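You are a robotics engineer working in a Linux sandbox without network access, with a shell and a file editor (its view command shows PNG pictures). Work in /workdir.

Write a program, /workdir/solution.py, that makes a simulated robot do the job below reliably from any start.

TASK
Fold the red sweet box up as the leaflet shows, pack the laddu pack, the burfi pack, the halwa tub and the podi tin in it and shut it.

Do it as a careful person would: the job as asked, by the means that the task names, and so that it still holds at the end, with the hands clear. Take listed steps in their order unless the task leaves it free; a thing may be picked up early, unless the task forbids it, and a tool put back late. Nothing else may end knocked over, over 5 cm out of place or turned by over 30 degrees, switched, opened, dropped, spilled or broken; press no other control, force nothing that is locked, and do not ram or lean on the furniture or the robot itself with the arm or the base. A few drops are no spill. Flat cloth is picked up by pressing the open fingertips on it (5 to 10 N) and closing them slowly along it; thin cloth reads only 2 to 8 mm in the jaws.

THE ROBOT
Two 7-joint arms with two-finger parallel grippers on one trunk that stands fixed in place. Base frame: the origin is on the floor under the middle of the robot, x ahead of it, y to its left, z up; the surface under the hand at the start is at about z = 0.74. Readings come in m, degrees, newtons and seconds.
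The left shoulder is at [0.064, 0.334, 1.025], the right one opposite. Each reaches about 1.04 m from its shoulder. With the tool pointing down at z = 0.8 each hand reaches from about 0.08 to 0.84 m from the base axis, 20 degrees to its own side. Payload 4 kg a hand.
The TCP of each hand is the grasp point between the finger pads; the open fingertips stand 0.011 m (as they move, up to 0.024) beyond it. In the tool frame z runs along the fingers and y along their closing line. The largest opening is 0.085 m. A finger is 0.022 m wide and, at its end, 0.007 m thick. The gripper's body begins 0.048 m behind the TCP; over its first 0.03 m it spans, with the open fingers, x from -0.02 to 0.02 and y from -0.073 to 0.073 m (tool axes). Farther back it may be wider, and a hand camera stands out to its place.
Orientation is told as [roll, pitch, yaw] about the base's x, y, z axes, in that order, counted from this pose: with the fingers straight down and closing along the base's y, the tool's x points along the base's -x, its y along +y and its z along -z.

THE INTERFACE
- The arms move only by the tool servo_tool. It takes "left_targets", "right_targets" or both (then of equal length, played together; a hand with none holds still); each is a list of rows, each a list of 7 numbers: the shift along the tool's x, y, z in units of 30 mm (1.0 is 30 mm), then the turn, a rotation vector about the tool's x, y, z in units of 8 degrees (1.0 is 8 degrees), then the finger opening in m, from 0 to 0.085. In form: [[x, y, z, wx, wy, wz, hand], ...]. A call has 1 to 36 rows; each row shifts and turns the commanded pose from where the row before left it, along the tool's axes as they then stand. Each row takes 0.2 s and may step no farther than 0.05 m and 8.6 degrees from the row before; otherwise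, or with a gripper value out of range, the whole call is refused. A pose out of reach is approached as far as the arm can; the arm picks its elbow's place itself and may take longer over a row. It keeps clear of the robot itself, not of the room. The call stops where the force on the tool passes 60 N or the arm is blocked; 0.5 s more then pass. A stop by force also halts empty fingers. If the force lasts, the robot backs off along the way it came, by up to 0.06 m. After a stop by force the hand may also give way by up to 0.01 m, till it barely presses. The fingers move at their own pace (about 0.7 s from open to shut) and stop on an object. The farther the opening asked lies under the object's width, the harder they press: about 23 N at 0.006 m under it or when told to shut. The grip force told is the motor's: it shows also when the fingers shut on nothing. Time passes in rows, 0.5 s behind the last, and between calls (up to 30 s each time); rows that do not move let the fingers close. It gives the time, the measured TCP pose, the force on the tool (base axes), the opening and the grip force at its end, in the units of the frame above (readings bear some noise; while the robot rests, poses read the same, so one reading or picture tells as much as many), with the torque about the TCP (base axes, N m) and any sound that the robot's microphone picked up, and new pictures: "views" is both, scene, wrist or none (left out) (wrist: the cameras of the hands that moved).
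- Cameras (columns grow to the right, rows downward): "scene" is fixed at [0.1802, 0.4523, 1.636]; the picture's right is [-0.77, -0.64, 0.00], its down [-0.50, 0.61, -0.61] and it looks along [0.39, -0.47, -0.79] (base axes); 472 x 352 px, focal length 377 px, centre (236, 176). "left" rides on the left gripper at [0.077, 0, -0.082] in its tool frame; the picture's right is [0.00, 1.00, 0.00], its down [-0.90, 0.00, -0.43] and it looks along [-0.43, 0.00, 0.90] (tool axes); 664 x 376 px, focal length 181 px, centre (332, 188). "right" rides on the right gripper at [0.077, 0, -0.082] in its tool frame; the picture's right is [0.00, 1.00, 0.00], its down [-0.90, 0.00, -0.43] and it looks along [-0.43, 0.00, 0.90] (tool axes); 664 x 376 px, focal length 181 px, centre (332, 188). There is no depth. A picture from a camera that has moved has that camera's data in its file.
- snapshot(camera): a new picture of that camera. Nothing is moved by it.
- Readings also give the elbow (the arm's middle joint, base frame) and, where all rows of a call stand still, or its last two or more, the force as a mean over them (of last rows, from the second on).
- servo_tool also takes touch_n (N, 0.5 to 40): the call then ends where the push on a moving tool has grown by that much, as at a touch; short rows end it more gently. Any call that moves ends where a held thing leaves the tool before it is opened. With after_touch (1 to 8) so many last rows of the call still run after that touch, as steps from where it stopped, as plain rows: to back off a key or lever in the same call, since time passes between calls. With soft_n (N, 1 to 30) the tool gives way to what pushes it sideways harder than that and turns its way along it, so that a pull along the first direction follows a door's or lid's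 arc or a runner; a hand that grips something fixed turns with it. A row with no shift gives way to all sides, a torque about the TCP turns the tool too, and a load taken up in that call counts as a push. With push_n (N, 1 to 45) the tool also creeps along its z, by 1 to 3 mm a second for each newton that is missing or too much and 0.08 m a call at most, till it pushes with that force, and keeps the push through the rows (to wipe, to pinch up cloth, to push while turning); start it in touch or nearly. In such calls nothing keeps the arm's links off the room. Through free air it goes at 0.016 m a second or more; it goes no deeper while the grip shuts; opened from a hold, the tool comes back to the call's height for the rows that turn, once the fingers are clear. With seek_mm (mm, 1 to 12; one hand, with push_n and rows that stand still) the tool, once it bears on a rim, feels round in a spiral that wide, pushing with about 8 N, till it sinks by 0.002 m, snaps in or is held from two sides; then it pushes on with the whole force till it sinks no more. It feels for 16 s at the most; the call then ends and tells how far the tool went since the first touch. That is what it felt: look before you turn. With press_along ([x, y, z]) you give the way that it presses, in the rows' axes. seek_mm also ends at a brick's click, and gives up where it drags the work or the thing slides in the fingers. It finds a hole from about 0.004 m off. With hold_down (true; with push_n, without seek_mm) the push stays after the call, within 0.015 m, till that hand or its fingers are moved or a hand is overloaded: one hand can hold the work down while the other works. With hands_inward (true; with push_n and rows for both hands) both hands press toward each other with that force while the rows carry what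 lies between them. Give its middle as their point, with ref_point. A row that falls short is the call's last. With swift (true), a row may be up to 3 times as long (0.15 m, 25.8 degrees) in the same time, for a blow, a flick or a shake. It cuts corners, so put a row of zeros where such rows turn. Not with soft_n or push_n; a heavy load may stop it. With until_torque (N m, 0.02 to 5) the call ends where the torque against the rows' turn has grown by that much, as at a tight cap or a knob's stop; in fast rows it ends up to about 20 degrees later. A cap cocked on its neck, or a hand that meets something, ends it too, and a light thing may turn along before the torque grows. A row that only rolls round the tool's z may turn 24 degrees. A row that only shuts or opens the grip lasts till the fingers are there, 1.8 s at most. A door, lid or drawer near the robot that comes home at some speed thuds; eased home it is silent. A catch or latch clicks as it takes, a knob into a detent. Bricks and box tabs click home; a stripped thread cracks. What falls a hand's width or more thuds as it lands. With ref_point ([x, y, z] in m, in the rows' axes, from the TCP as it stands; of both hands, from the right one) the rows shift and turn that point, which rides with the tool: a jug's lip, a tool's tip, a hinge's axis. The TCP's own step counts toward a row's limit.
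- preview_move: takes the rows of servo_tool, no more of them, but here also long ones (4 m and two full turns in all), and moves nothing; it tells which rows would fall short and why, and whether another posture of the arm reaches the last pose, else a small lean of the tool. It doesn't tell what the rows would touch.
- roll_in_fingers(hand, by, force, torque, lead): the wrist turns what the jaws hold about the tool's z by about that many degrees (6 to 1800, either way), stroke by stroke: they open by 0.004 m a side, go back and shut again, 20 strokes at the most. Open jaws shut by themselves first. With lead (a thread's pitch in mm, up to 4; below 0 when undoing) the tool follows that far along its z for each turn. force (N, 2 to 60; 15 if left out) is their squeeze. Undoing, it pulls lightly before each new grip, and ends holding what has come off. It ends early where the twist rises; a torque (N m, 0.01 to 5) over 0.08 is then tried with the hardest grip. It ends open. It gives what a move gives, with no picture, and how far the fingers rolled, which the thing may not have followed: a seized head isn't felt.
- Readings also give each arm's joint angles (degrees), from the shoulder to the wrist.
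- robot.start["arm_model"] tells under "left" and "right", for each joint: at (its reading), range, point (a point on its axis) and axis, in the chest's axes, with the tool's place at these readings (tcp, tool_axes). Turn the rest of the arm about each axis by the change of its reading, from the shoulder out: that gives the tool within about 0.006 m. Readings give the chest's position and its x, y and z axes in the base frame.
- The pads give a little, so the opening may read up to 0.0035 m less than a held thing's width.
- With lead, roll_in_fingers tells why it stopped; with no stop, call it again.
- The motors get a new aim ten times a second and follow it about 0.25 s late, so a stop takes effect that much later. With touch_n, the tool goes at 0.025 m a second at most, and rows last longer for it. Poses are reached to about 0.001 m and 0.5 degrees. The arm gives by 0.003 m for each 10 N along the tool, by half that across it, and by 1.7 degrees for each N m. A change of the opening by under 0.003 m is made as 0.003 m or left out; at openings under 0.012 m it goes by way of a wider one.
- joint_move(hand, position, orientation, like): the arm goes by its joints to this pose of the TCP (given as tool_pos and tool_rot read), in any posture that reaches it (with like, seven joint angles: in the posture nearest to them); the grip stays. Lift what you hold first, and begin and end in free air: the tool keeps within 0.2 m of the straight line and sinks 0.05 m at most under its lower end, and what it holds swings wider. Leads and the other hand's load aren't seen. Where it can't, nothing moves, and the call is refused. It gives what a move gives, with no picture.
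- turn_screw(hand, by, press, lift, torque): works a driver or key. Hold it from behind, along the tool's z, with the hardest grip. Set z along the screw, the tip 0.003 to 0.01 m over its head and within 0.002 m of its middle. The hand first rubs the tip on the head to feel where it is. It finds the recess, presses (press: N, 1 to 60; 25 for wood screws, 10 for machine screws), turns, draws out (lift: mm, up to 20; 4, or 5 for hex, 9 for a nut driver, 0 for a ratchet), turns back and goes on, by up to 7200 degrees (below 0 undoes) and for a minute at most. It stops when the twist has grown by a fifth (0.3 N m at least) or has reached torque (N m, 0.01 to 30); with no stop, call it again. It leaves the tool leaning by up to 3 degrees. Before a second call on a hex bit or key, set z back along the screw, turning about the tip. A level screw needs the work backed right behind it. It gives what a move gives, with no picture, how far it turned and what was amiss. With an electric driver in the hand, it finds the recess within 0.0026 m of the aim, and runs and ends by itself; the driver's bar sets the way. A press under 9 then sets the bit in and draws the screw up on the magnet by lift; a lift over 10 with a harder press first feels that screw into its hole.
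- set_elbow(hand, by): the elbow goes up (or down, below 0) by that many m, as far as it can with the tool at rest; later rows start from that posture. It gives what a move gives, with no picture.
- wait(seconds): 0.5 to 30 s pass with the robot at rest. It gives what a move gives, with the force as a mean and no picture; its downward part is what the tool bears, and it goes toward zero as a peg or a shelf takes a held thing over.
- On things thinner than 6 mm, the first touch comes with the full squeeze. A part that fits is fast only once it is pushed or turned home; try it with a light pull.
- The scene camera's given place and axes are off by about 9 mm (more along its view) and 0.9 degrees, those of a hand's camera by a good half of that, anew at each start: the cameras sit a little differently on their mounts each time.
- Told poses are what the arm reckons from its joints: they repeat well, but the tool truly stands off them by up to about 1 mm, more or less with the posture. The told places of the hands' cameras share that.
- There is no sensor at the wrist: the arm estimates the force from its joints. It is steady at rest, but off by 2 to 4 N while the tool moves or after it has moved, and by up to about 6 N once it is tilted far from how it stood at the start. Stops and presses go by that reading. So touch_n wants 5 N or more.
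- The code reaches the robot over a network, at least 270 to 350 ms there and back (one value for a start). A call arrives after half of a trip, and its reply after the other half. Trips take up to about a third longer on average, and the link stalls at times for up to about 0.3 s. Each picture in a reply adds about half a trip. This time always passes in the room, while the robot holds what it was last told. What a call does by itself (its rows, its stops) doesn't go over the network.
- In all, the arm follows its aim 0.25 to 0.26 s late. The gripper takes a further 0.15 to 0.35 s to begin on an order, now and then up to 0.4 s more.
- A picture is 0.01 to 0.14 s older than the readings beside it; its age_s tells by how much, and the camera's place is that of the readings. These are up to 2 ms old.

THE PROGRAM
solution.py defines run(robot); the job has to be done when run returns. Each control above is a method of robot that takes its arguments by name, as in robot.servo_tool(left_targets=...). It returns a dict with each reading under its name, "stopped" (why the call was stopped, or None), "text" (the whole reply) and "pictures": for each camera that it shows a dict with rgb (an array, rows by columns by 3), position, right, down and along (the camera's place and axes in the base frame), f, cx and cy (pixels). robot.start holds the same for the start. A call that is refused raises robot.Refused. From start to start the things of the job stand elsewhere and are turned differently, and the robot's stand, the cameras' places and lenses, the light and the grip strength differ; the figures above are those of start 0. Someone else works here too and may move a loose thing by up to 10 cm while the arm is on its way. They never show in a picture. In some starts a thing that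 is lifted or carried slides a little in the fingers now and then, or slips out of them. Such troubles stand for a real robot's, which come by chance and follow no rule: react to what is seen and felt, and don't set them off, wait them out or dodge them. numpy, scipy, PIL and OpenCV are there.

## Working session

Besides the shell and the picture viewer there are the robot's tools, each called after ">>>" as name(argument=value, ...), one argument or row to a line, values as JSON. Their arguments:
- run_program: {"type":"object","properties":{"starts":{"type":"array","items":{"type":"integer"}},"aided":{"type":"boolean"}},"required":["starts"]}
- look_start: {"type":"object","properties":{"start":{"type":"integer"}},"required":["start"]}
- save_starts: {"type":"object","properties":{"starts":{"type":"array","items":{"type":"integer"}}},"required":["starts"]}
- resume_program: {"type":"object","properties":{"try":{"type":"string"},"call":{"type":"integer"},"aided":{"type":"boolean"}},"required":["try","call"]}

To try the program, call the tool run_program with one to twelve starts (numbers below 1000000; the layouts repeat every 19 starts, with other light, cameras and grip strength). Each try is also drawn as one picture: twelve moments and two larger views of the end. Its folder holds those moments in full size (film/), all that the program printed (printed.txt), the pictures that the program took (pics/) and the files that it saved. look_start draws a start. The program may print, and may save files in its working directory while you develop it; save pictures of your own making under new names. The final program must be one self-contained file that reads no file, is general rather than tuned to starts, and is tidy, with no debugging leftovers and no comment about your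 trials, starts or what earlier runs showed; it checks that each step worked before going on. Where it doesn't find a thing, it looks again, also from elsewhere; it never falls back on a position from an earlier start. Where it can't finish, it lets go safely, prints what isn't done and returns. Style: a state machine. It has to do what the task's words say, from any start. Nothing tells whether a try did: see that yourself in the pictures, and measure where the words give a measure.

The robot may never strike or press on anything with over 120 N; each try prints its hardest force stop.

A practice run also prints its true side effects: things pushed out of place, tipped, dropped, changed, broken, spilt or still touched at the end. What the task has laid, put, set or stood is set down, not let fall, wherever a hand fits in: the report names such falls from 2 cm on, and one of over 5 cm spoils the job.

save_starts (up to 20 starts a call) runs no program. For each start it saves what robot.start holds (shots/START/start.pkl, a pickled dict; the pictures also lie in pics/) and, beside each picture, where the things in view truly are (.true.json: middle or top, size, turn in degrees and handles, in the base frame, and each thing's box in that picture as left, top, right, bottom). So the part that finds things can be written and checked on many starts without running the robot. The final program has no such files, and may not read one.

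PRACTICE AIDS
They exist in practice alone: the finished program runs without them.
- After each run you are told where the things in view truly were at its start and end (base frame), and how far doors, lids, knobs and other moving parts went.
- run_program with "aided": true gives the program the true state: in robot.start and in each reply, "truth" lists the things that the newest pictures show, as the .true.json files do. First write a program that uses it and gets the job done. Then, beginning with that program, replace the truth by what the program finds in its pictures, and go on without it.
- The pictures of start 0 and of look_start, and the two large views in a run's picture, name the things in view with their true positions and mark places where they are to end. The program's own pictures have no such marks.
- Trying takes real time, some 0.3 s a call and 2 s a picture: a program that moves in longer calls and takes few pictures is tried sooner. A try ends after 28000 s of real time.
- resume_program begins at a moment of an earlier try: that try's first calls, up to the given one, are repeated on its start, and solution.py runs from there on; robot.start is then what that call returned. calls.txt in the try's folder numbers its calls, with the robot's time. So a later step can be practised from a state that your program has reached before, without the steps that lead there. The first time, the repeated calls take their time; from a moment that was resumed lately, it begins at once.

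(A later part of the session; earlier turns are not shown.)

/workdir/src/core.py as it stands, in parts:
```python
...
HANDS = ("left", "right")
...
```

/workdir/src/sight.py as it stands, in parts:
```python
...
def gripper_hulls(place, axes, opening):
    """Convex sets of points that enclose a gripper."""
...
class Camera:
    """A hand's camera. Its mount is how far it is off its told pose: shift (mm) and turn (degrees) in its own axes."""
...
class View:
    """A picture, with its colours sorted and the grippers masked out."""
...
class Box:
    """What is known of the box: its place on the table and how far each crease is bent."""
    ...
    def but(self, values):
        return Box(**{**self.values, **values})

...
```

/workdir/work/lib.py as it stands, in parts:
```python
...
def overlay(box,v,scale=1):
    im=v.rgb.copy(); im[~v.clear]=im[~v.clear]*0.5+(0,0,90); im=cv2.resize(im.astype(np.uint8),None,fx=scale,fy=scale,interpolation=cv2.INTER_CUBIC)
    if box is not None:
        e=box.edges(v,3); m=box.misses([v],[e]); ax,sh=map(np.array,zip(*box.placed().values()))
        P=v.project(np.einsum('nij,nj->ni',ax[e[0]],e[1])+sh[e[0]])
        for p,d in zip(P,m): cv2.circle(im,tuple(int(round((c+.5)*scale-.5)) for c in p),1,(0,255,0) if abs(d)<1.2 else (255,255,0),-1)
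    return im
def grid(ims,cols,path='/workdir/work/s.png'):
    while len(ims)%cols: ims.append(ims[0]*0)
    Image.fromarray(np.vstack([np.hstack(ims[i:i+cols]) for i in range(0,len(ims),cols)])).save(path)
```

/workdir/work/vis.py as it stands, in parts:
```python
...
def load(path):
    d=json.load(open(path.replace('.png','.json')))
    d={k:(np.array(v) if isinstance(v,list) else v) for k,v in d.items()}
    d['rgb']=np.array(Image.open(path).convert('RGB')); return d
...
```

```bash
cd /workdir; sed -n 346,680p src/job.py; cat src/dev.py src/ed.py
```

```text
        """Pushes the raised lid toward upright with the rear one of the open fingers. Gives the place of its crease."""
        hand, attitude, spot = "left", (270, 0, 0), (0, OPEN / 2)
        (foot, _), (edge, _) = self.point_of("back", (114, 20, CARD / 2)), self.point_of("tuck", (276.5, 20, 0))
        slope = min(69, math.degrees(math.atan2(edge[2] - foot[2], edge[0] - foot[0])))
        points = [arc(foot, (1, 0), 162.5, angle) - (4, 0, 15) for angle in np.linspace(slope, 70, 7)]
        start = np.maximum(points[0] + X * 18, (0, 0, 2))
        self.arms.reach(hand, self.way(start + Z * 50, attitude, OPEN, spot=spot), self.way(start, attitude, spot=spot))
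        self.arms.go(hand, *(self.way(np.maximum(point, (0, 0, 2)), attitude, speed=15, spot=spot) for point in points), STILL)
        return foot

    def take_flap(self):
        self.arms.travel("left", self.way((170, 20, ALOFT), (270, 0, 0), OPEN))
        self.sweep_lid()
        if not 1.5 < self.arms.grip("left", 0) < 7:
            raise Setback("the tuck flap is not between the fingers")

    def flap_way(self, base, wall, lid):
        """The hand on the tuck flap, with the base, the back wall and the lid at these slopes."""
        point = vec(-59, 20, CARD / 2)
        for length, slope in ((118, base), (55, wall), (114, lid)):
            point = arc(point, (1, 0), length, slope)
        return self.way(point + Z * 14, speed=12)

    def start_front(self):
        """Gives the front crease its first bend: the wall is held down, and the base is lifted by the lid."""
        arms = self.arms
        self.hold("right", (-77, 0, CARD), (350, 0, -25), 35)
        self.take_flap()
        arms.go("left", *(self.flap_way(slope, slope + 10, 88) for slope in (15, 30, 42, 54)), STILL, laden=True)
        arms.wait(5)
        arms.go("left", *(self.flap_way(slope, slope + 10, 88) for slope in (42, 30)))
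        self.withdraw("right", 70)
        arms.go("left", *(self.flap_way(slope, slope + 10, 86) for slope in (15, 0)), Way(opening=OPEN), *pause(3))

    def lift_back(self):
        """Pulls the back wall off the table by the lid."""
        arms = self.arms
        self.hold_for_back()
        self.take_flap()
        arms.go("left", *(self.flap_way(0, *slopes) for slopes in ((25, 90), (42, 92), (60, 97), (78, 107))), STILL, laden=True)
        arms.wait(4)
        arms.go("left", self.flap_way(0, 60, 96), self.flap_way(0, 45, 88), Way(opening=60), *pause(4))

    def crease_back(self):
        """Bends the back wall far over with a finger from behind, so that it springs back to about upright."""
        arms, hand, attitude, spot = self.arms, "left", (180, 30, 8), (-11, 0)
        self.hold_for_back()
        top, _ = self.point_of("tuck", (276.5, 25, 0))
        foot, _ = self.point_of("back", (114, 25, 0))

        def push(angle):
            point = arc((59, 25, CARD / 2), (1, 0), 44, angle) + vec(sind(angle), 0, -cosd(angle)) * CARD / 2
            return self.way(point, attitude, speed=8, spot=spot)

        arms.travel(hand, self.way((top[0] + 45, 25, ALOFT), (180, 0, 8), 0.0, spot=spot))
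        arms.reach(hand, self.way((top[0] + 40, 25, top[2] - 40), (180, 3, 8), spot=spot))
        arms.go(hand, self.way((top[0] + 15, 25, foot[2] + 85), (180, 12, 8), spot=spot),
                *(self.way(foot + (u, 0, z), (180, 38, 8), speed=15, spot=spot) for u, z in ((-12, 85), (-8, 20))),
                *(push(angle) for angle in (50, 65, 80, 95, 110, 120, 130, 140, 150) if angle > self.box["back"] + 15), STILL)
        arms.wait(7)
        attitude = (180, 40, 8)
        arms.go(hand, push(130), push(110), push(90))
        arms.reach(hand, self.way((100, 25, 45), attitude, spot=spot), self.way((175, 25, 110), (180, 10, 8)),
                   self.way((205, 25, ALOFT), (180, 0, 8)))

    def fold_front(self):
        """Takes the front wall up with a finger and bends it far over."""
        arms, hand, out, upright, spot = self.arms, "right", (-1, 0), (180, 0, 0), (11, 8)
        arms.travel(hand, self.way((-125, -110, ALOFT), upright, 0.0))
        self.hold("left", (15, -5, CARD), (345, 0, 30), 40)
        hinge, now = vec(-59.5, -56, CARD / 2), min(45, self.box["front"])
        points = [np.maximum(arc(hinge, out, 55, angle) + (7, 0, -14), (-np.inf, -np.inf, 2)) for angle in np.linspace(now, 48, 5)]
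        start = points[0] - X * 17
        arms.reach(hand, self.way(start + Z * 70, upright, spot=spot), self.way(start, upright, spot=spot))
        path = [self.way(point, upright, speed=6, spot=spot) for point in points]
        path += [self.way(hinge + (u, 0, z), (180, *lean), speed=8, spot=spot) for u, z, lean in ((-20, 33, (0, -12)), (1, 37, (-3, -20)))]

        def push(angle):
            point = arc(hinge, out, 44, angle) - vec(sind(angle), 0, cosd(angle)) * CARD / 2
            return self.way(point, (180, -5, -22), speed=8, spot=spot)

        arms.go(hand, *path, *map(push, (105, 120, 135, 147)), STILL)
        arms.wait(7)
        arms.go(hand, *map(push, (130, 110, 90, 70, 55)), self.way((-110, -90, 100)))

    def fold_ears(self, hand):
        side = SIDE[hand]
        self.stand_back(hand)
        self.hold_base(OTHER[hand])
        self.arms.reach(hand, self.way((0, side * 200, 110), (180 + 90 * side, 0, side * 15)))
        for wall in ("front", "back"):
            if self.box[f"{hand} {wall} ear"] < 62:
                self.fold_ear(hand, wall)

    def fold_ear(self, hand, wall):
        """Sweeps an ear round its crease and well past a right angle."""
        arms, side, behind = self.arms, SIDE[hand], wall == "back"
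        name = f"{hand} {wall} ear"

        def sweep(angle):
            leans = ((0, -5, -15, -22), (40, 35, 25, 15)) if behind else ((0,) * 4, (15,) * 4)
            along, across = (np.interp(angle, (0, 45, 90, 135), lean) for lean in leans)
            attitude = (180 + 90 * side, along, side * across)
            point, normal = self.point_of(name, (83 if behind else -83, side * 133, 0), {name: angle, wall: self.box[wall] + 3})
            return self.way(point - normal * finger_extent(attitude, normal), attitude, 0.0, 12)

        first, outward = sweep(-32), self.box.frame.axes[:, 1] * side * behind
        arms.reach(hand, Way(first.tip + outward * 70 + Z * 70, first.attitude), Way(first.tip + outward * 45 + Z * 15), first)
        arms.go(hand, *map(sweep, (-10, 10, 30, 50, 70, 90, 105, 120, 135, 142)), STILL)
        arms.wait(6)
        arms.go(hand, *map(sweep, (120, 100, 80, 60, 45)))
        arms.go(hand, self.offset(hand, (0, side * 30, 20)), self.way((0, side * 200, 110)))

    def fold_side(self, hand):
        """Rolls a side wall up over the ears and down inside, and presses its tabs into their slots."""
        if self.box[f"{hand} outer"] > 30:
            raise Setback("the wall has sprung back half way")
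        self.stand_back(hand)
        self.hold_base(OTHER[hand])
        self.roll_side(hand)
        self.latch_side(hand)

    def roll_side(self, hand):
        arms, side = self.arms, SIDE[hand]
        out, upright, spot = (0, side), (180, 0, 0), (0, side * 8)
        edge, _ = self.point_of(f"{hand} inner", (0, side * 212, 0))
        arms.travel(hand, self.way((0, side * 230, ALOFT), upright, 0.0))

        def behind(v, z, opening=0.0, lean=0, u=-11, speed=8):
            return self.way((u, side * (v + 8 + opening / 2), z), (180, lean, 0), opening, speed, (-11, 0))

        if edge[2] < 10:
            hinge = self.feel_edge(hand, edge[:2], out, upright, spot) - Y * side * 55
            arms.go(hand, *(self.way(arc(hinge, out, 55, angle) - Y * side * 6, upright, speed=6 if angle else 2, spot=spot)
                            for angle in (0, 5, 15, 25, 35, 45, 50)), STILL)
            arms.wait(4)
            arms.go(hand, behind(205, 36))
        arms.reach(hand, behind(224, 25, speed=25), behind(222, 3))
        arms.go(hand, behind(208, 3), *(behind(98.5 + radius * cosd(angle), 1.4 + radius * sind(angle) - low) for angle, radius, low
                                        in ((18, 107, 21), (26, 105, 20), (34, 104, 19), (42, 104, 18), (50, 104, 17))),
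                behind(139, 73, lean=-6, u=-8), *(behind(v, z, lean=-12, u=0) for v, z in ((103, 77), (80, 79), (62, 77))), STILL)
        views = self.views()
        lying, rolled = ({f"{hand} outer": outer, f"{hand} top": top, f"{hand} inner": inner}
                         for outer, top, inner in ((0, 4, 16), (90, 16, 50)))
        if self.box.but(lying).agreement(views) > self.box.but(rolled).agreement(views):
            raise Setback("the wall did not come up")
        arms.go(hand, behind(62, 77, 55, -12, 0, 4), *pause(4), behind(54, 64, 55, -18, 8), behind(52, 50, 55, -28, 20), STILL)

    def latch_side(self, hand):
        """Pinches the doubled wall and presses on its top with the palm till the tabs click."""
        arms, side, helper = self.arms, SIDE[hand], OTHER[hand]
        walls_loose = self.box[f"{helper} outer"] < 82

        def span(inner, z, opening=None):
            return self.way((34, side * (inner + 100) / 2, z), (180, -46, 0), 100 - inner if opening is None else opening, 4, (-11, 0))

        arms.go(hand, span(60, 46), *pause(2), span(63, 38), STILL)
        if walls_loose:
            self.pull_walls_upright(helper)
        arms.go(hand, span(65, 32), span(78, 20), *pause(4), span(90, 14, 0.0), *pause(6))
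        if walls_loose:
            arms.grip(helper, OPEN)
            self.withdraw(helper, 150)
        if arms.gap(hand) < 7:
            raise Setback("the doubled wall is not between the fingers")
        arms.clicked = False
        for _ in range(5):
            arms.resync(hand)
            arms.press(hand, 40, *pause(8))
            with contextlib.suppress(Setback):
                arms.go(hand, arms.shift(hand, -Z * 8)._replace(opening=12.5), *pause(4))
            if arms.clicked:
                break
            arms.go(hand, Way(opening=0.0), *pause(3), arms.shift(hand, Z * 8))
        arms.go(hand, arms.shift(hand, Z * 12)._replace(opening=14.0), Way(opening=26.0), *pause(3))

    def pull_walls_upright(self, hand):
        """Draws the front and back walls in by closing the jaws on the ears at the far end."""
        side = SIDE[hand]
        self.withdraw(hand, 90)
        self.arms.reach(hand, self.way((0, side * 98, 90), (180 + 90 * side, 0, 0), OPEN), self.way((0, side * 98, 68)))
        self.arms.go(hand, self.way((0, side * 98, 48), speed=4), *pause(3),
                     *(self.way((0, side * 98, z), opening=opening)
                       for z, opening in ((46, 80), (44, 75), (43, 70), (42, 65), (41, 60), (40, 55))), *pause(3))

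    # ------------------------------------------------------------ the lid
    def fold_wing(self, hand):
        """Bends a wing far over onto the lid, which bears against the holding hand meanwhile."""
        arms, side, name = self.arms, SIDE[hand], f"{hand} wing"
        arms.travel(hand, self.way((40, side * 220, ALOFT), (180 + 90 * side, 0, side * 25), 0.0))
        self.hold(OTHER[hand], (3, side * 5, CARD), (355 if side > 0 else 330, 0, -side * 15), 30)
        rest, now = self.box["lid"], self.box[name]

        def sweep(angle):
            lid = np.interp(angle, (0, 30, 70, 100, 156), (rest, -4, -4, -9, -21))
            attitude = (180 + 90 * side, np.interp(angle, (0, 90, 140), (16, 0, -8)), side * 46)
            point, normal = self.point_of(name, (166, side * np.interp(angle, (0, 90), (119, 123)), 0),
                                          {"back": 89, "lid": lid, name: angle})
            return self.way(point - normal * finger_extent(attitude, normal), attitude, 0.0, 10)

        first = sweep(now - 30)
        arms.reach(hand, Way(first.tip + self.box.frame.axes @ vec(0, side * 50, 20), first.attitude), first)
        angles = (-10, 0, 15, 30, 45, 60, 75, 90, 105, 120, 130, 140, 157)
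        arms.go(hand, *(sweep(angle) for angle in angles if angle > now - 20), STILL)
        arms.wait(7)
        arms.go(hand, *map(sweep, (130, 110, 90, 70, 55)))
        arms.go(hand, self.offset(hand, (0, side * 70, 30)))

    def hold_wall(self):
        self.arms.travel("right", self.way((40, -110, ALOFT), (270, 0, 0), 0.0))
        self.hold("left", (-25, 102, 57), (270, 0, 18), 28)

    def fold_tuck(self):
        """Takes the tuck flap between the fingers and turns it far over its crease."""
        arms, hand = self.arms, "right"
        self.hold_wall()
        lid, tuck = self.box["lid"], self.box["tuck"]

        def at(lid, tuck, beyond=22, v=-35, opening=None, speed=10):
            point, _ = self.point_of("tuck", (228 + beyond, v, CARD / 2), {"lid": lid, "tuck": tuck})
            return self.way(point, (270, min(5, 1 - lid - tuck), 0), opening, speed)

        arms.reach(hand, at(lid, tuck, 75, -120, 50.0, None), at(lid, tuck, 70, speed=None), at(lid, tuck))
        if not 1.5 < arms.grip(hand, 0) < 7:
            raise Setback("the tuck flap is not between the fingers")
        arms.go(hand, *(at(*angles) for angles in ((-22, 15), (-30, 40), (-37, 65), (-42, 90), (-45, 115)) if angles[1] > tuck),
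                STILL, laden=True)
        arms.wait(6)
        arms.go(hand, at(-30, 92), at(-15, 70), Way(opening=40.0), *pause(3), at(-15, 70, 75), self.way((50, -40, ALOFT), (270, 0, 0)))

    def shut(self):
        """Takes the lid's corner between the open jaws, guides the tuck flap inside and presses the lid home."""
        arms, hand, v, gap = self.arms, "right", -33, 36.0
        self.hold_wall()

        def curl(lid, tuck, opening, lean=4, speed=8):
            point, normal = self.point_of("tuck", (264, v, 0), {"back": 89, "lid": lid, "tuck": tuck})
            attitude = (270, lean, 0)
            thickness = 7 * (attitude_matrix(attitude)[:, 1] @ normal < 0)
            return self.way(point, attitude, opening, speed, (0, -opening / 2 - thickness))

        def cradle(lid, tuck, lean):
            angles, closing = {"back": 90.5, "lid": lid, "tuck": tuck}, attitude_matrix((270, lean, 0))[:, 1]
            faces = [self.point_of(name, (228, v, 0), angles) for name in ("lid", "tuck")]
            levels = [normal @ (point + closing * sign * gap / 2) for (point, normal), sign in zip(faces, (-1, 1))]
            return self.way(np.linalg.solve([Y, *(normal for _, normal in faces)], [v, *levels]), (270, lean, 0), gap, 8)

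        rest = self.box["lid"]
        arms.reach(hand, self.way((75, v, 228), opening=60.0), curl(rest, min(55, self.box["tuck"] - 10), 60.0, 0, 20))
        arms.go(hand, *(curl(*row) for row in ((-12, 70, 60.0), (-9, 90, 55.0), (-9, 110, 50.0), (-9, 125, 42.0))), *pause(3),
                cradle(5, 125, 4), cradle(20, 122, 2))
        closing = [cradle(*row) for row in ((35, 120, -6), (50, 118, -17), (58, 118, -23), (65, 116, -28), (72, 110, -30))]
        closing += [self.way((-36, v, z), (270, -22, 0), spot=(0, gap / 2)) for z in (72, 63)]
        if arms.go(hand, *closing, touch_n=12):
            raise Setback("the lid is caught on its way")
        arms.press(hand, 15, *pause(14))
        arms.wait(6)

    # ------------------------------------------------------------ the sweets
    def locate(self, sweet):
        """Looks for a sweet from two sides, first near where it was last seen."""
        last = self.sweets[sweet].origin if sweet in self.sweets else vec(460, -220, TABLE + TRAY)
        for reach in (160, 330):
            x, y = np.clip(last[:2], (380, -300), (540, self.box["y"] - 60)) if reach < 300 else (450, self.box["y"] - 200)
            views = []
            for attitude in ((360, -10, 0), (200, 10, 0)):
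                self.arms.travel("right", Way(vec(x, y, TABLE + ALOFT), vec(*attitude), 0.0))
                views += self.views(["right"])
            found = find_sweet(views, sweet, last, reach)
            if found:
                return found
        raise Setback(f"the {sweet.name} is not to be seen")

    def grasp_frame(self, sweet, found):
        """The frame under a sweet, turned as the arm takes it best with the camera clear of the lid."""
        card = np.vstack([RIMS[name][0][::4] @ axes.T + shift for name, (axes, shift) in self.box.placed().items()])

        def ease(yaw):
            way = Frame(*found.origin, yaw).way(Z * (sweet.height - sweet.depth), (0, sweet.lean, 0))
            bulk = way.tip + np.array([(88, 0, -118), (60, 0, -185), (0, 0, -130)]) @ attitude_matrix(way.attitude).T
            room = min(np.linalg.norm(card - point - Z * rise, axis=1).min() for point in bulk for rise in (0, 50))
            return min(comfort("right", way), 2 * (room - 55), 50) - abs(yaw - 340) / 20

        yaws = range(100, 381, 20) if sweet.length == sweet.width else [(found.yaw + 90 + half - 40) % 360 + 40 for half in (0, 180)]
        return Frame(*found.origin, max(yaws, key=ease))

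    def pick(self, sweet):
        """Takes a sweet, after a look from close by in case it has been moved. Gives the frame that it was taken in."""
        arms, hand, attitude = self.arms, "right", (0, sweet.lean, 0)
        found, fresh = self.sweets.get(sweet), False
        for _ in range(4):
            if found is None:
                self.withdraw(hand)
                found, fresh = self.locate(sweet), True
            self.sweets[sweet] = found
            frame = self.grasp_frame(sweet, found)
            self.withdraw(hand)
            arms.travel(hand, frame.way(Z * (ALOFT + TABLE - frame.origin[2]), attitude, min(OPEN, sweet.length + 22.0)))
            arms.reach(hand, frame.way(Z * (sweet.height + 35), attitude))
            found = find_sweet(self.views([hand]), sweet, frame.origin, 120) or (found if fresh else None)
            if found and np.linalg.norm(found.origin - frame.origin) < 10:
                break
        else:
            raise Setback(f"the {sweet.name} does not stay in its place")
        twist = 0 if sweet.length == sweet.width else (found.yaw - frame.yaw) % 180 - 90
        self.sweets[sweet], frame = found, Frame(*found.origin, frame.yaw + twist)
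        arms.reach(hand, frame.way(Z * (sweet.height + 8), attitude, speed=15))
        if (arms.go(hand, frame.way(Z * (sweet.height - sweet.depth), attitude), touch_n=6)
                or abs(arms.grip(hand, sweet.length - 3.0) - sweet.length) > 4.5):
            raise Setback(f"the {sweet.name} is not between the fingers")
        return frame

    def pack(self, sweet):
        """Carries a sweet low to the box, over its wall and down onto its seat."""
        arms, hand, attitude = self.arms, "right", (360, sweet.lean, 0)
        frame, grip_height = self.pick(sweet), sweet.height - sweet.depth
        (u, v), front = sweet.seat, min(sweet.seat[0], -22)

        def bottom_at(u, v, z, yaw=360, speed=20):
            return self.way((u, v, z + grip_height), (yaw, *(turn(Z * yaw)[:2, 0] * sweet.lean)), speed=speed)

        yaws = np.linspace(frame.yaw - self.box["yaw"], 360, 5)
        arms.go(hand, arms.shift(hand, Z * (TABLE + 38 - frame.origin[2]), 10), *(bottom_at(-70, -195, 38, yaw) for yaw in yaws),
                bottom_at(-35, -155, 38), bottom_at(-30, -150, 70), bottom_at(front, v, 70), bottom_at(front, v, 55, speed=10),
                bottom_at(u, v, 36, speed=10), bottom_at(u, v, 28, speed=10), STILL, laden=True)
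        arms.go(hand, bottom_at(u, v, 0), touch_n=5, laden=True)
        arms.go(hand, arms.shift(hand, Z * 0.5)._replace(opening=sweet.length + 5.0), *pause(3))
        arms.go(hand, bottom_at(u, v, 32, speed=10), bottom_at(front, v, 55), bottom_at(front - 10, v, 90))


def run(robot):
    Job(robot).run()


# ---------------------------------------------------------------- development aids
import pickle, time, traceback, sys
np.set_printoptions(precision=1, suppress=True, linewidth=200)
TRUE = {"front": "front wall", "back": "back wall", "lid": "lid", "tuck": "tuck flap"}
for _h in HANDS:
    TRUE.update({f"{_h} {a}": f"{_h} {b}" for a, b in (("front ear", "front ear"), ("back ear", "back ear"), ("outer", "outer wall"),
                                                       ("top", "wall top"), ("inner", "inner wall"), ("wing", "lid wing"))})
def short(n): return "".join(w[0] for w in n.split()).upper() if " " in n else n


class Spy:
    """Passes calls on to the robot and logs them."""
    def __init__(s, robot):
        s.robot, s.start, s.Refused, s.n, s.things, s.fresh, s.snaps, s.clock = robot, robot.start, robot.Refused, 0, {}, set(), [], 0
        s.log = open("log.txt", "w"); s.job = None; s.kin = {}; s.take(robot.start)

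    def take(s, r):
        for t in r.get("truth") or []:
            s.things[t["name"]] = t; s.fresh.add(t["name"])

    def __getattr__(s, name):
        def call(**k):
            s.n += 1
            r = getattr(s.robot, name)(**k); s.take(r); s.clock = r.get("clock", s.clock)
            f, names = sys._getframe(1), []
            while f:
                if isinstance(f.f_locals.get("self"), Job) or f.f_code.co_name in ("touch", "press", "grip", "_correct"): names.append(f.f_code.co_name)
                f = f.f_back
            names = [n for n in names if n not in ("run", "attempt")]
            h = k.get("hand") or k.get("camera") or ("left" if "left_targets" in k else "right")
            extra = " | ".join(l for l in r["text"].split("\n") if not l.startswith(("clock", "left_", "right_", "chest", "left j", "right j", "stops so far", "taken", "hardest")))
            extra = "touch" if "as much as was asked" in extra else extra[:160]
            if name == "snapshot":
                s.snaps.append(dict(n=s.n, hand=h, pic={a: b for a, b in r["pictures"][h].items() if a != "rgb"}, truth=r.get("truth"),
                                    png=cv2.imencode(".png", r["pictures"][h]["rgb"])[1].tobytes() if KEEP else None))
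                print(s.n, "%.0f" % s.clock, "snap", h, "<".join(names), file=s.log); return r
            F = s.job.box.frame; R = Rotation.from_euler("xyz", r[h + "_tool_rot"], degrees=True).as_matrix() @ TOOL_DOWN
            tip = F.to_local(1000 * vec(*r[h + "_tool_pos"]) + R[:, 2] * tip_reach(min(85, max(0, 1000 * r[h + "_opening"]))))
            j, e = r[h + "_joint angles"], r[h + "_elbow"]
            bad = j[3] > 142 or j[3] < 8 or abs(j[6]) > 170 or abs(j[4]) > 170 or abs(j[5]) > 113 or (h == "left" and e[1] > 0.48)
            print(s.n, "%.0f" % s.clock, h[0], "<".join(names), tip, "g%.1f" % (1000 * r[h + "_opening"]), "F", np.round(vec(*r[h + "_ft_force"]) @ F.axes).astype(int),
                  f"KIN {np.round(j).astype(int)} ey {e[1]:.2f}" if bad else "", extra, file=s.log, flush=True)
            return r
        return call


class DevJob(Job):
    def __init__(s, robot):
        super().__init__(robot); robot.job = s; s.records = []; s.t0 = time.time(); s.task = "survey"

    def views(s, hands=HANDS):
        views = super().views(hands)
        for v, snap in zip(views, s.robot.snaps[-len(hands):]):
            v.n = snap["n"]; snap["poses"] = [(*s.arms.pose(h), s.arms.gap(h)) for h in HANDS]
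        return views

    def true(s):
        T, out = s.robot.things, {}
        if "red sweet box" in s.robot.fresh:
            b = T["red sweet box"]; out.update(x=1000 * b["centre"][0], y=1000 * b["centre"][1], yaw=wrap(b["yaw"] + 90))
        out.update({k: T["red sweet box " + n]["now"] for k, n in TRUE.items() if "red sweet box " + n in s.robot.fresh})
        return out

    def compare(s, ears):
        true = s.true(); tol = lambda k: 4.5 if k in "xy" else 2 if k == "yaw" else 10 if "ear" in k or "top" in k or "inner" in k else 4
        off = {k: v for k, v in true.items() if abs(wrap(s.box[k] - v)) > tol(k) and (ears or "ear" not in k)}
        if off: print("      VISION", " ".join(f"{short(k)} {s.box[k]:.0f}/{v:.0f}" for k, v in off.items()))
        if TRUST: s.box = s.box.but(off)

    def measure(s, views, guesses=(), shift=130):
        before = s.box; t = time.process_time(); ok = super().measure(views, guesses, shift)
        s.records.append(dict(task=s.task, views=[v.n for v in views], before=before.values, after=s.box.values, true=s.true(), ok=ok, guesses=list(guesses),
                              mounts={h: c.mount for h, c in s.cameras.items()}, cpu=time.process_time() - t))
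        if not ok: print("      measure failed", [v.n for v in views])
        if TRUST and "x" in s.true():
            if not s.inspecting: s.compare(False)
            return True
        return ok

    inspecting = False
    def check_unmoved(s):
        s.robot.fresh = set(); super().check_unmoved()

    def inspect(s, guesses):
        s.robot.fresh = set(); s.inspecting = True
        try: super().inspect(guesses)
        finally: s.inspecting = False
        s.compare(True)
        now = {**s.box.values, **s.true()}
        changed = " ".join(f"{short(k)}={v:.0f}" for k, v in now.items() if abs(v - s.shown.get(k, 0)) > 2.5)
        s.shown.update({k: v for k, v in now.items() if abs(v - s.shown.get(k, 0)) > 2.5})
        print(f"#{s.robot.n} {s.robot.clock:.0f}s {s.task[:24]}: {changed}", "packed %d" % len(s.packed) if s.task[:4] == "pack" else "")
        s.records.append(dict(task=s.task, state=s.box.values, n=s.robot.n, sites=s.sites, packed=[w.name for w in s.packed],
                              sweets={w.name: (*f.origin, f.yaw) for w, f in s.sweets.items()}, mounts={h: c.mount for h, c in s.cameras.items()},
                              layout=dict(vars(s.layout), cells=None)))

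    def attempt(s, name, act, guesses):
        s.task = name; print("==", name, file=s.robot.log); super().attempt(name, act, guesses)
        if STOP and name.startswith(STOP): raise KeyboardInterrupt

    def survey(s):
        s.shown = {}
        super().survey(); L = s.layout; T = s.robot.things; true = s.true()
        print("survey box %.0f %.0f %.1f" % tuple(s.box[k] for k in Box.POSE), "true %s" % vec(*(true.get(k, 0) for k in Box.POSE)), "edge", L.edge, "tray", L.tray,
              "leaf", [int(L.limit(y, y + 100)) for y in range(-100, 400, 100)], {k: tuple(map(int, v)) for k, v in s.sites.items()})
        print("   sweets", [(f.origin[:2] - 1000 * vec(*T[w.name]["centre"][:2])).round().tolist() if w.name in T else 0 for w, f in s.sweets.items()], [c.mount for c in s.cameras.values()])
        s.records.append(dict(task="survey", views=[x["n"] for x in s.robot.snaps], after=s.box.values, true=true, mounts={h: c.mount for h, c in s.cameras.items()}))
        s.compare(True)
        if STOP == "survey": raise KeyboardInterrupt


def run(robot):
    spy = Spy(robot); job = DevJob(spy)
    if RESUME: RESUME(job)
    try: job.run()
    except KeyboardInterrupt: pass
    except Exception: print(traceback.format_exc()[-1200:])
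    print("wall %.0f s, calls %d" % (time.time() - job.t0, spy.n))
    pickle.dump(dict(snaps=spy.snaps, records=job.records), open("data.pkl", "wb"))
TRUST, KEEP, STOP, RESUME = False, False, None, None
"""usage: from ed import *; with E('job.py') as r: r(old,new)"""
import contextlib
@contextlib.contextmanager
def E(name):
    p='/workdir/src/'+name; s=[open(p).read()]
    def rep(a,b,upto=None):
        assert s[0].count(a)==1,(a,s[0].count(a))
        if upto: i=s[0].index(a); j=s[0].index(upto,i); s[0]=s[0][:i]+b+s[0][j:]
        else: s[0]=s[0].replace(a,b)
    yield rep
    open(p,'w').write(s[0])
```

```bash
cd /workdir; ls runs | tail -8; d=runs/051_start2; ls $d; ls $d/pics | head -12; ls $d/pics | wc -l; cat $d/pics/$(ls $d/pics | grep json | grep -v true | sed -n 5p); echo; cat $d/printed.txt; nproc; free -g
```

```text
048_start2
049_start2
050_start1
050_start2
050_start5
051_start13
051_start2
051_start6
calls.txt
data.pkl
film
film.png
log.txt
pics
printed.txt
solution.py
000_left.json
000_left.png
000_right.json
000_right.png
000_scene.json
000_scene.png
007_left.json
007_left.png
008_right.json
008_right.png
013_left.json
013_left.png
230
{"position": [0.4403, -0.2031, 1.1015], "right": [-1.0, 0.0005, -0.001], "down": [-0.0002, 0.8127, 0.5826], "along": [0.0011, 0.5826, -0.8127], "f": 181.3, "cx": 332.0, "cy": 188.0, "age_s": 0.039}
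survey box 377 76 -3.7 true [377.  75.  -4.] edge 195.0 tray -165.0 leaf [650, 660, 670, 680, 850] {'first': (325, 245), 'back': (325, 245), 'open': (460, 120), 'far': (510, 90), 'near': (440, 90)}
   sweets [[-0.0, 2.0], [0.0, 0.0], [0.0, -1.0], [0.0, 0.0]] [array([ 2.6,  3.5,  0.4,  0. , -0.2,  0.4]), array([-0.7,  0.3,  0.2, -0.4,  0.4,  0.3])]
#28 74s move the box: x=332 y=229 yaw=-7 
#44 107s move the box: y=224 yaw=1 
#57 127s move the box: x=327 y=247 
#82 176s raise the lid: y=243 lid=24 
#106 230s start the front crease: x=232 front=30 lid=34 
#118 251s move the box: x=316 y=248 lid=31 
#140 300s lift the back wall: y=245 back=37 lid=39 tuck=-4 
#159 352s stand the back wall up: back=79 lid=-13 
#173 376s move the box: x=459 y=133 back=73 
#192 441s stand the front wall up: y=138 front=82 
#205 464s move the box: x=462 y=120 
      VISION RBE 0/82
#230 550s fold the right ears in: front=78 RFE=80 RBE=82 
      VISION RBE 0/81
#257 642s fold the left ears in: LFE=80 LBE=81 
Setback in 'roll the right wall over and latch it': the wall did not come up.
      VISION RBE 0/81
#285 722s roll the right wall over:  
#335 854s roll the right wall over: front=84 back=91 LFE=84 RFE=90 RBE=90 RO=90 RT=93 RI=86 
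      VISION RT 102/91
#351 880s move the box: x=510 y=90 front=91 
#386 987s roll the left wall over : front=89 LFE=90 LBE=90 LO=88 LT=93 LI=88 
      VISION lid -9/-15
      VISION RT 107/90
#402 1014s move the box: x=441 RT=90 RI=90 
      VISION RO 83/90
      VISION x 447/441 back 94/89
#421 1083s fold the right wing in: front=85 RW=89 
      VISION LT 103/93 RT 100/90
#440 1131s fold the left wing in: front=89 LW=88 
#459 1183s fold the tuck flap: tuck=68 LI=83 
      VISION RT 101/90
#477 1226s pack the laddu pack:  packed 1
      VISION lid -11/-15 tuck 63/68
#495 1267s pack the burfi pack:  packed 2
#514 1307s pack the halwa tub:  packed 3
      VISION LT 104/93 RT 106/89
#531 1347s pack the podi tin:  packed 4
      VISION lid 78/92 tuck 105/88
#554 1406s shut the lid: x=447 lid=92 tuck=88 
The box is folded, packed and shut.
wall 1671 s, calls 554
2
               total        used        free      shared  buff/cache   available
Mem:               3           0           3           0           0           3
Swap:              0           0           0
```

```bash
cd /workdir; cat work/drylib.py; cat work/dry.py; cat work/lib.py
```

```text
"""Dry run: kinematic mock of the robot, scripted box state. usage: dry.py starts..."""
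import sys, inspect as insp
exec(open('/workdir/work/lib.py').read())
exec(open('/workdir/src/job.py').read())
from scipy.spatial import cKDTree
src=open('/workdir/work/geo.py').read(); exec(src[src.index('def boxpts'):src.index('def short')])
def rod3(ax,a):
    K=np.array([[0,-ax[2],ax[1]],[ax[2],0,-ax[0]],[-ax[1],ax[0],0]]); a=math.radians(a)
    return np.eye(3)+math.sin(a)*K+(1-math.cos(a))*K@K
def fk(c,q):
    R=np.eye(3); t=np.zeros(3); P=[];A=[]
    for p,ax,a in zip(c.points,c.axes,q-c.rest):
        P.append(R@p+t); A.append(R@ax); S=rod3(ax/np.linalg.norm(ax),a); t=R@(p-S@p)+t; R=R@S
    return R@c.place+t,R@c.tool,np.array(P),np.array(A)
def ik(c,q,p,R):
    q=q.copy()
    for i in range(30):
        a,T,P,A=fk(c,q); e=np.append(p-a,200*Rotation.from_matrix(R@T.T).as_rotvec())
        if np.abs(e).max()<.3: break
        J=np.vstack([np.cross(A,a-P).T,200*A.T]); J[:,2]=0
        d=np.degrees(np.linalg.solve(J.T@J+20*np.eye(7),J.T@e)); q+=d*min(1,15/max(1e-9,np.abs(d).max()))
    return q,np.abs(e).max()
GC={}
def cloud(w):
    k=int(round(w/12))*12
    if k not in GC: G=gripper(min(85,k)); GC[k]=np.vstack([v[::5] for v in G.values()])
    return GC[k]
def seg(a,b,c,d):
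    s=np.linspace(0,1,14)[:,None]; return np.linalg.norm((a+(b-a)*s)[:,None]-(c+(d-c)*s)[None],axis=-1).min()
class Fake:
    class Refused(Exception): pass
    def __init__(s,st):
        s.start=st; s.ch={h:Chain(st,h) for h in HANDS}; s.P={h:pose_of(st,h) for h in HANDS}; s.g={h:85. for h in HANDS}
        s.q={h:vec(*st[h+'_joint angles']) for h in HANDS}; s.calls=0; s.rows=0; s.snaps=0; s.worst={}; s.tag=''; s.gap={}
    def rep(s,text='',stopped=None):
        r={'text':text,'stopped':stopped}; s.calls+=1
        for h in HANDS:
            r[h+'_tool_pos']=list(s.P[h][0]/1000); r[h+'_tool_rot']=list(Rotation.from_matrix(s.P[h][1]@TOOL_DOWN).as_euler('xyz',degrees=True))
            r[h+'_opening']=s.g[h]/1000; r[h+'_joint angles']=list(s.q[h])
        return r
    def flag(s,key,val,bad):
        if bad>0:
            fn=next((f.function for f in insp.stack(0) if f.function in FN),'?')
            k=(s.tag,fn,key)
            if k not in s.worst or bad>s.worst[k][0]: s.worst[k]=(bad,val)
    def check(s,h,err):
        q=s.q[h]; E=fk(s.ch[h],q)[2]
        s.flag(h[0]+'.err',err,err-2); s.flag(h[0]+'.j4',q[3],max(q[3]-141,10-q[3])); s.flag(h[0]+'.j6',q[5],max(q[5]-112,8-q[5]))
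        s.flag(h[0]+'.j7',q[6],abs(q[6])-168); s.flag(h[0]+'.j5',q[4],abs(q[4])-160)
        if h=='left': s.flag('l.ey',E[3][1],E[3][1]-475)
        T={k:s.P[k][0]+s.P[k][1][:,2]*tip_reach(s.g[k]) for k in HANDS}; W={k:s.P[k][0]-s.P[k][1][:,2]*309 for k in HANDS}
        if seg(T['left'],W['left'],T['right'],W['right'])<220:
            C=[cloud(s.g[k])@s.P[k][1].T+T[k] for k in HANDS]; d=cKDTree(C[0]).query(C[1],distance_upper_bound=60)[0].min(); s.flag('hands',d,22-d)
        EL={k:fk(s.ch[k],s.q[k])[2][3] for k in HANDS}
        d=min(seg(W['left'],EL['left'],W['right'],EL['right']),seg(W['left'],EL['left'],W['right'],T['right']),seg(W['right'],EL['right'],W['left'],T['left'])); s.flag('arms',d,135-d)
    def servo_tool(s,**k):
        h='left' if 'left_targets' in k else 'right'; rows=k[h+'_targets']; json.dumps(k); assert 1<=len(rows)<=36
        fn=[f.function for f in insp.stack(0)]; p,R=s.P[h]; p0=p
        for i,r in enumerate(rows):
            assert np.linalg.norm(r[:3])*30<=50 and np.linalg.norm(r[3:6])*8<=8.6,r
            p=p+R@vec(*r[:3])*30; R=R@turn(vec(*r[3:6])*8); s.g[h]=r[6]*1000; s.P[h]=(p,R); s.rows+=1
            if np.abs(r[:6]).max()>0: s.q[h],err=ik(s.ch[h],s.q[h],p,R); s.check(h,err)
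        if 'grip' in fn and s.g[h]<1: s.g[h]=9.5 if 'carry' in fn else 3
        if 'latch_side' in fn and s.g[h]<1: s.g[h]=9.7
        if 'touch_n' in k:
            back=8 if 'alight' in fn else (6 if 'touch' in fn else 8) if 'feel_edge' in fn else 3 if fn[2]=='pack' else 0
            if back: s.P[h]=(p-(p-p0)/np.linalg.norm(p-p0)*back,R); return s.rep(f'stopped in row {len(rows)} as much as was asked','touch')
        return s.rep('click' if 'latch_side' in fn else '')
    def joint_move(s,hand,position,orientation,like):
        h=hand; q0=s.q[h]; R=Rotation.from_euler('xyz',orientation,degrees=True).as_matrix()@TOOL_DOWN; p=vec(*position)*1000
        q1,err=ik(s.ch[h],vec(*like),p,R); z=min(p[2],s.P[h][0][2])
        for t in np.linspace(0,1,9)[1:]:
            s.q[h]=q0+(q1-q0)*t; s.P[h]=fk(s.ch[h],s.q[h])[:2]; s.check(h,err); s.flag(h[0]+'.jmlow',s.P[h][0][2]-764,190-(s.P[h][0][2]-764))
        s.P[h]=(p,R); s.rows+=10; return s.rep()
    def wait(s,seconds): s.rows+=seconds*5; return s.rep()
FN={n for n in vars(Job) if n not in ('way','offset','hover','local','run','attempt')}
def site_truth(T):
    return {sw:Frame(*(vec(*T[sw.name]['centre'][:2])*1000),748,T[sw.name]['yaw']) for sw in SWEETS if sw.name in T}
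AFTER={'raise the lid':dict(lid=30),'start the front crease':dict(front=25,lid=40),'lift the back wall':dict(back=30,lid=38),'stand the back wall up':dict(back=78,lid=-12),'stand the front wall up':dict(front=79),'fold the tuck flap':dict(tuck=67),'shut the lid':dict(lid=91,tuck=89)}
for h in HANDS:
    AFTER[f'fold the {h} ears in']={f'{h} front ear':81,f'{h} back ear':81}; AFTER[f'fold the {h} wing in']={f'{h} wing':89}
    AFTER[f'roll the {h} wall over and latch it']={f'{h} outer':90,f'{h} top':93,f'{h} inner':87,'back':88,'front':88}
class Dry(Job):
    def views(s,hands=HANDS):
        s.robot.snaps+=len(hands); s.robot.calls+=len(hands)
        return V if insp.stack(0)[1].function=='views_around' else []
    def measure(s,*a,**k): return True
    def inspect(s,g):
        b=s.box; Box.trace_ear=lambda b,v,n:b[n]; s.count_packed=lambda v:None; Job.inspect(s,g); s.box=b
    def attempt(s,name,act,g):
        s.robot.tag=name[:22]; s.names.append(name); super().attempt(name,act,g); s.box=s.box.but(AFTER.get(name,{}))
        for sw in SWEETS:
            if name.endswith(sw.name): s.packed.add(sw)
    def slide(s,sh): s.mv.append('s%.0f'%np.linalg.norm(sh)); super().slide(sh)
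    def swivel(s,a): s.mv.append('r%.0f'%a); super().swivel(a)
exec(open('/workdir/work/drylib.py').read())
FIT=Box.fit
tot={}
for n in map(int,sys.argv[1:]):
    st=pickle.load(open(f'/workdir/shots/{n}/start.pkl','rb')); T=truth(n); b=T['red sweet box']; S=site_truth(T)
    find_sweet=lambda v,sw,*a: S.get(sw)
    r=Fake(st); J=Dry(r); J.names=[]; J.mv=[]; r.tag='survey'
    V=[View(st['pictures'][h],J.cameras[h],hulls_of(st)) for h in HANDS]
    Box.fit=FIT; B=Box(x=b['centre'][0]*1000,y=b['centre'][1]*1000,yaw=wrap(b['yaw']+90)).fit(V,cameras=list(J.cameras.values()))[0]; Box.search=lambda *a:B; Box.fit=lambda *a,**k:(B,1)
    J.run()
    print(n,'box %.0f %.0f %.0f'%(B['x'],B['y'],B['yaw']),'edge',J.layout.edge,'tray',J.layout.tray,{k:tuple(int(x) for x in v) for k,v in J.sites.items()},' '.join(J.mv),'calls',r.calls,'t %.0f'%(r.rows*.2+r.calls),'snaps',r.snaps)
    for k,v in r.worst.items(): tot.setdefault(k,[]).append((n,round(float(v[1]))))
for k,v in tot.items(): print(k,' '.join(f'{a}:{b}' for a,b in v))
import sys, json, glob, pickle, time
exec(''.join(open(f'/workdir/src/{n}.py').read() for n in ('core','model','sight')))
np.set_printoptions(precision=1, suppress=True, linewidth=200)
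from PIL import Image
def truth(s):
    T={}
    for f in glob.glob(f'/workdir/shots/{s}/pics/*.true.json'):
        d=json.load(open(f))
        for t in (d if isinstance(d,list) else d.get('things',[])): T[t['name']]=t
    return T
def pose_of(r,h):
    return 1000*vec(*r[h+'_tool_pos']), Rotation.from_euler('xyz',r[h+'_tool_rot'],degrees=True).as_matrix()@TOOL_DOWN
def hulls_of(r): return [x for h in HANDS for x in gripper_hulls(*pose_of(r,h),min(85,1000*r[h+'_opening']))]
def overlay(box,v,scale=1):
    im=v.rgb.copy(); im[~v.clear]=im[~v.clear]*0.5+(0,0,90); im=cv2.resize(im.astype(np.uint8),None,fx=scale,fy=scale,interpolation=cv2.INTER_CUBIC)
    if box is not None:
        e=box.edges(v,3); m=box.misses([v],[e]); ax,sh=map(np.array,zip(*box.placed().values()))
        P=v.project(np.einsum('nij,nj->ni',ax[e[0]],e[1])+sh[e[0]])
        for p,d in zip(P,m): cv2.circle(im,tuple(int(round((c+.5)*scale-.5)) for c in p),1,(0,255,0) if abs(d)<1.2 else (255,255,0),-1)
    return im
def grid(ims,cols,path='/workdir/work/s.png'):
    while len(ims)%cols: ims.append(ims[0]*0)
    Image.fromarray(np.vstack([np.hstack(ims[i:i+cols]) for i in range(0,len(ims),cols)])).save(path)
```

```bash
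cd /workdir; cat > work/rep.py <<'EOF'
exec(open('/workdir/work/lib.py').read())
import os
class Run:
    def __init__(s,name):
        s.d=f'/workdir/runs/{name}'; D=pickle.load(open(s.d+'/data.pkl','rb')); s.rec=D['records']; s.snaps={x['n']:x for x in D['snaps']}
        files=sorted((f for f in glob.glob(s.d+'/pics/*.png') if not os.path.basename(f).startswith('000_')),key=lambda f:int(os.path.basename(f).split('_')[0]))
        assert len(files)==len(s.snaps),(len(files),len(s.snaps))
        s.file=dict(zip(sorted(s.snaps),files)); s.cams={h:Camera() for h in HANDS}
        for h in HANDS: s.cams[h].mount=s.rec[-1]['mounts'][h]
    def view(s,n):
        x=s.snaps[n]; pic=dict(x['pic'],rgb=np.array(Image.open(s.file[n]).convert('RGB')))
        v=View(pic,s.cams[x['hand']],[h for p in x['poses'] for h in gripper_hulls(*p)]); v.n=n; return v
    def measures(s): return [r for r in s.rec if 'before' in r]
EOF
cat > /tmp/a.py <<'EOF'
exec(open('/workdir/work/rep.py').read())
R=Run('051_start2')
for r in R.measures(): print(r['task'],r['views'],len(r['guesses']),round(r['cpu'],1))
r=[r for r in R.measures() if r['task']=='fold the left ears in'][-1]
V=[R.view(n) for n in r['views']]; b=Box(**r['after']).but(r['true'])
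grid([overlay(b,v,2) for v in V],1)
EOF
python3 /tmp/a.py
```

```text
move the box [20, 21] 0 0.1
move the box [27, 28] 0 0.1
move the box [34, 35] 0 0.1
move the box [43, 44] 0 0.1
move the box [49, 50] 0 0.1
move the box [56, 57] 0 0.1
raise the lid [62, 63] 0 0.1
raise the lid [81, 82] 14 0.2
start the front crease [87, 88] 0 0.1
start the front crease [105, 106] 105 1.4
move the box [111, 112] 0 0.1
move the box [117, 118] 0 0.2
lift the back wall [123, 124] 0 0.1
lift the back wall [139, 140] 143 0.5
stand the back wall up [146, 147] 0 0.2
stand the back wall up [158, 159] 143 0.4
move the box [165, 166] 0 0.1
move the box [172, 173] 0 0.1
stand the front wall up [180, 181] 0 0.1
stand the front wall up [191, 192] 19 0.2
move the box [197, 198] 0 0.1
move the box [204, 205] 0 0.1
fold the right ears in [211, 212] 0 0.1
fold the right ears in [229, 230] 0 0.1
fold the left ears in [236, 237] 0 0.2
fold the left ears in [256, 257] 0 0.1
roll the right wall over and latch it [263, 264] 0 0.1
roll the right wall over and latch it [284, 285] 7 0.2
roll the right wall over and latch it [291, 292] 0 0.2
roll the right wall over and latch it [334, 335] 7 0.2
move the box [340, 341] 0 0.1
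move the box [350, 351] 0 0.1
roll the left wall over and latch it [357, 358] 0 0.1
roll the left wall over and latch it [385, 386] 7 0.2
move the box [391, 392] 0 0.2
move the box [401, 402] 0 0.2
fold the right wing in [408, 409] 0 0.2
fold the right wing in [420, 421] 22 0.2
fold the left wing in [427, 428] 0 0.2
fold the left wing in [439, 440] 22 0.2
fold the tuck flap [446, 447] 0 0.2
fold the tuck flap [458, 459] 16 0.2
pack the laddu pack [476, 477] 0 0.2
pack the burfi pack [494, 495] 0 0.2
pack the halwa tub [513, 514] 0 0.2
pack the podi tin [530, 531] 0 0.2
shut the lid [537, 538] 0 0.2
shut the lid [553, 554] 36 0.2
```

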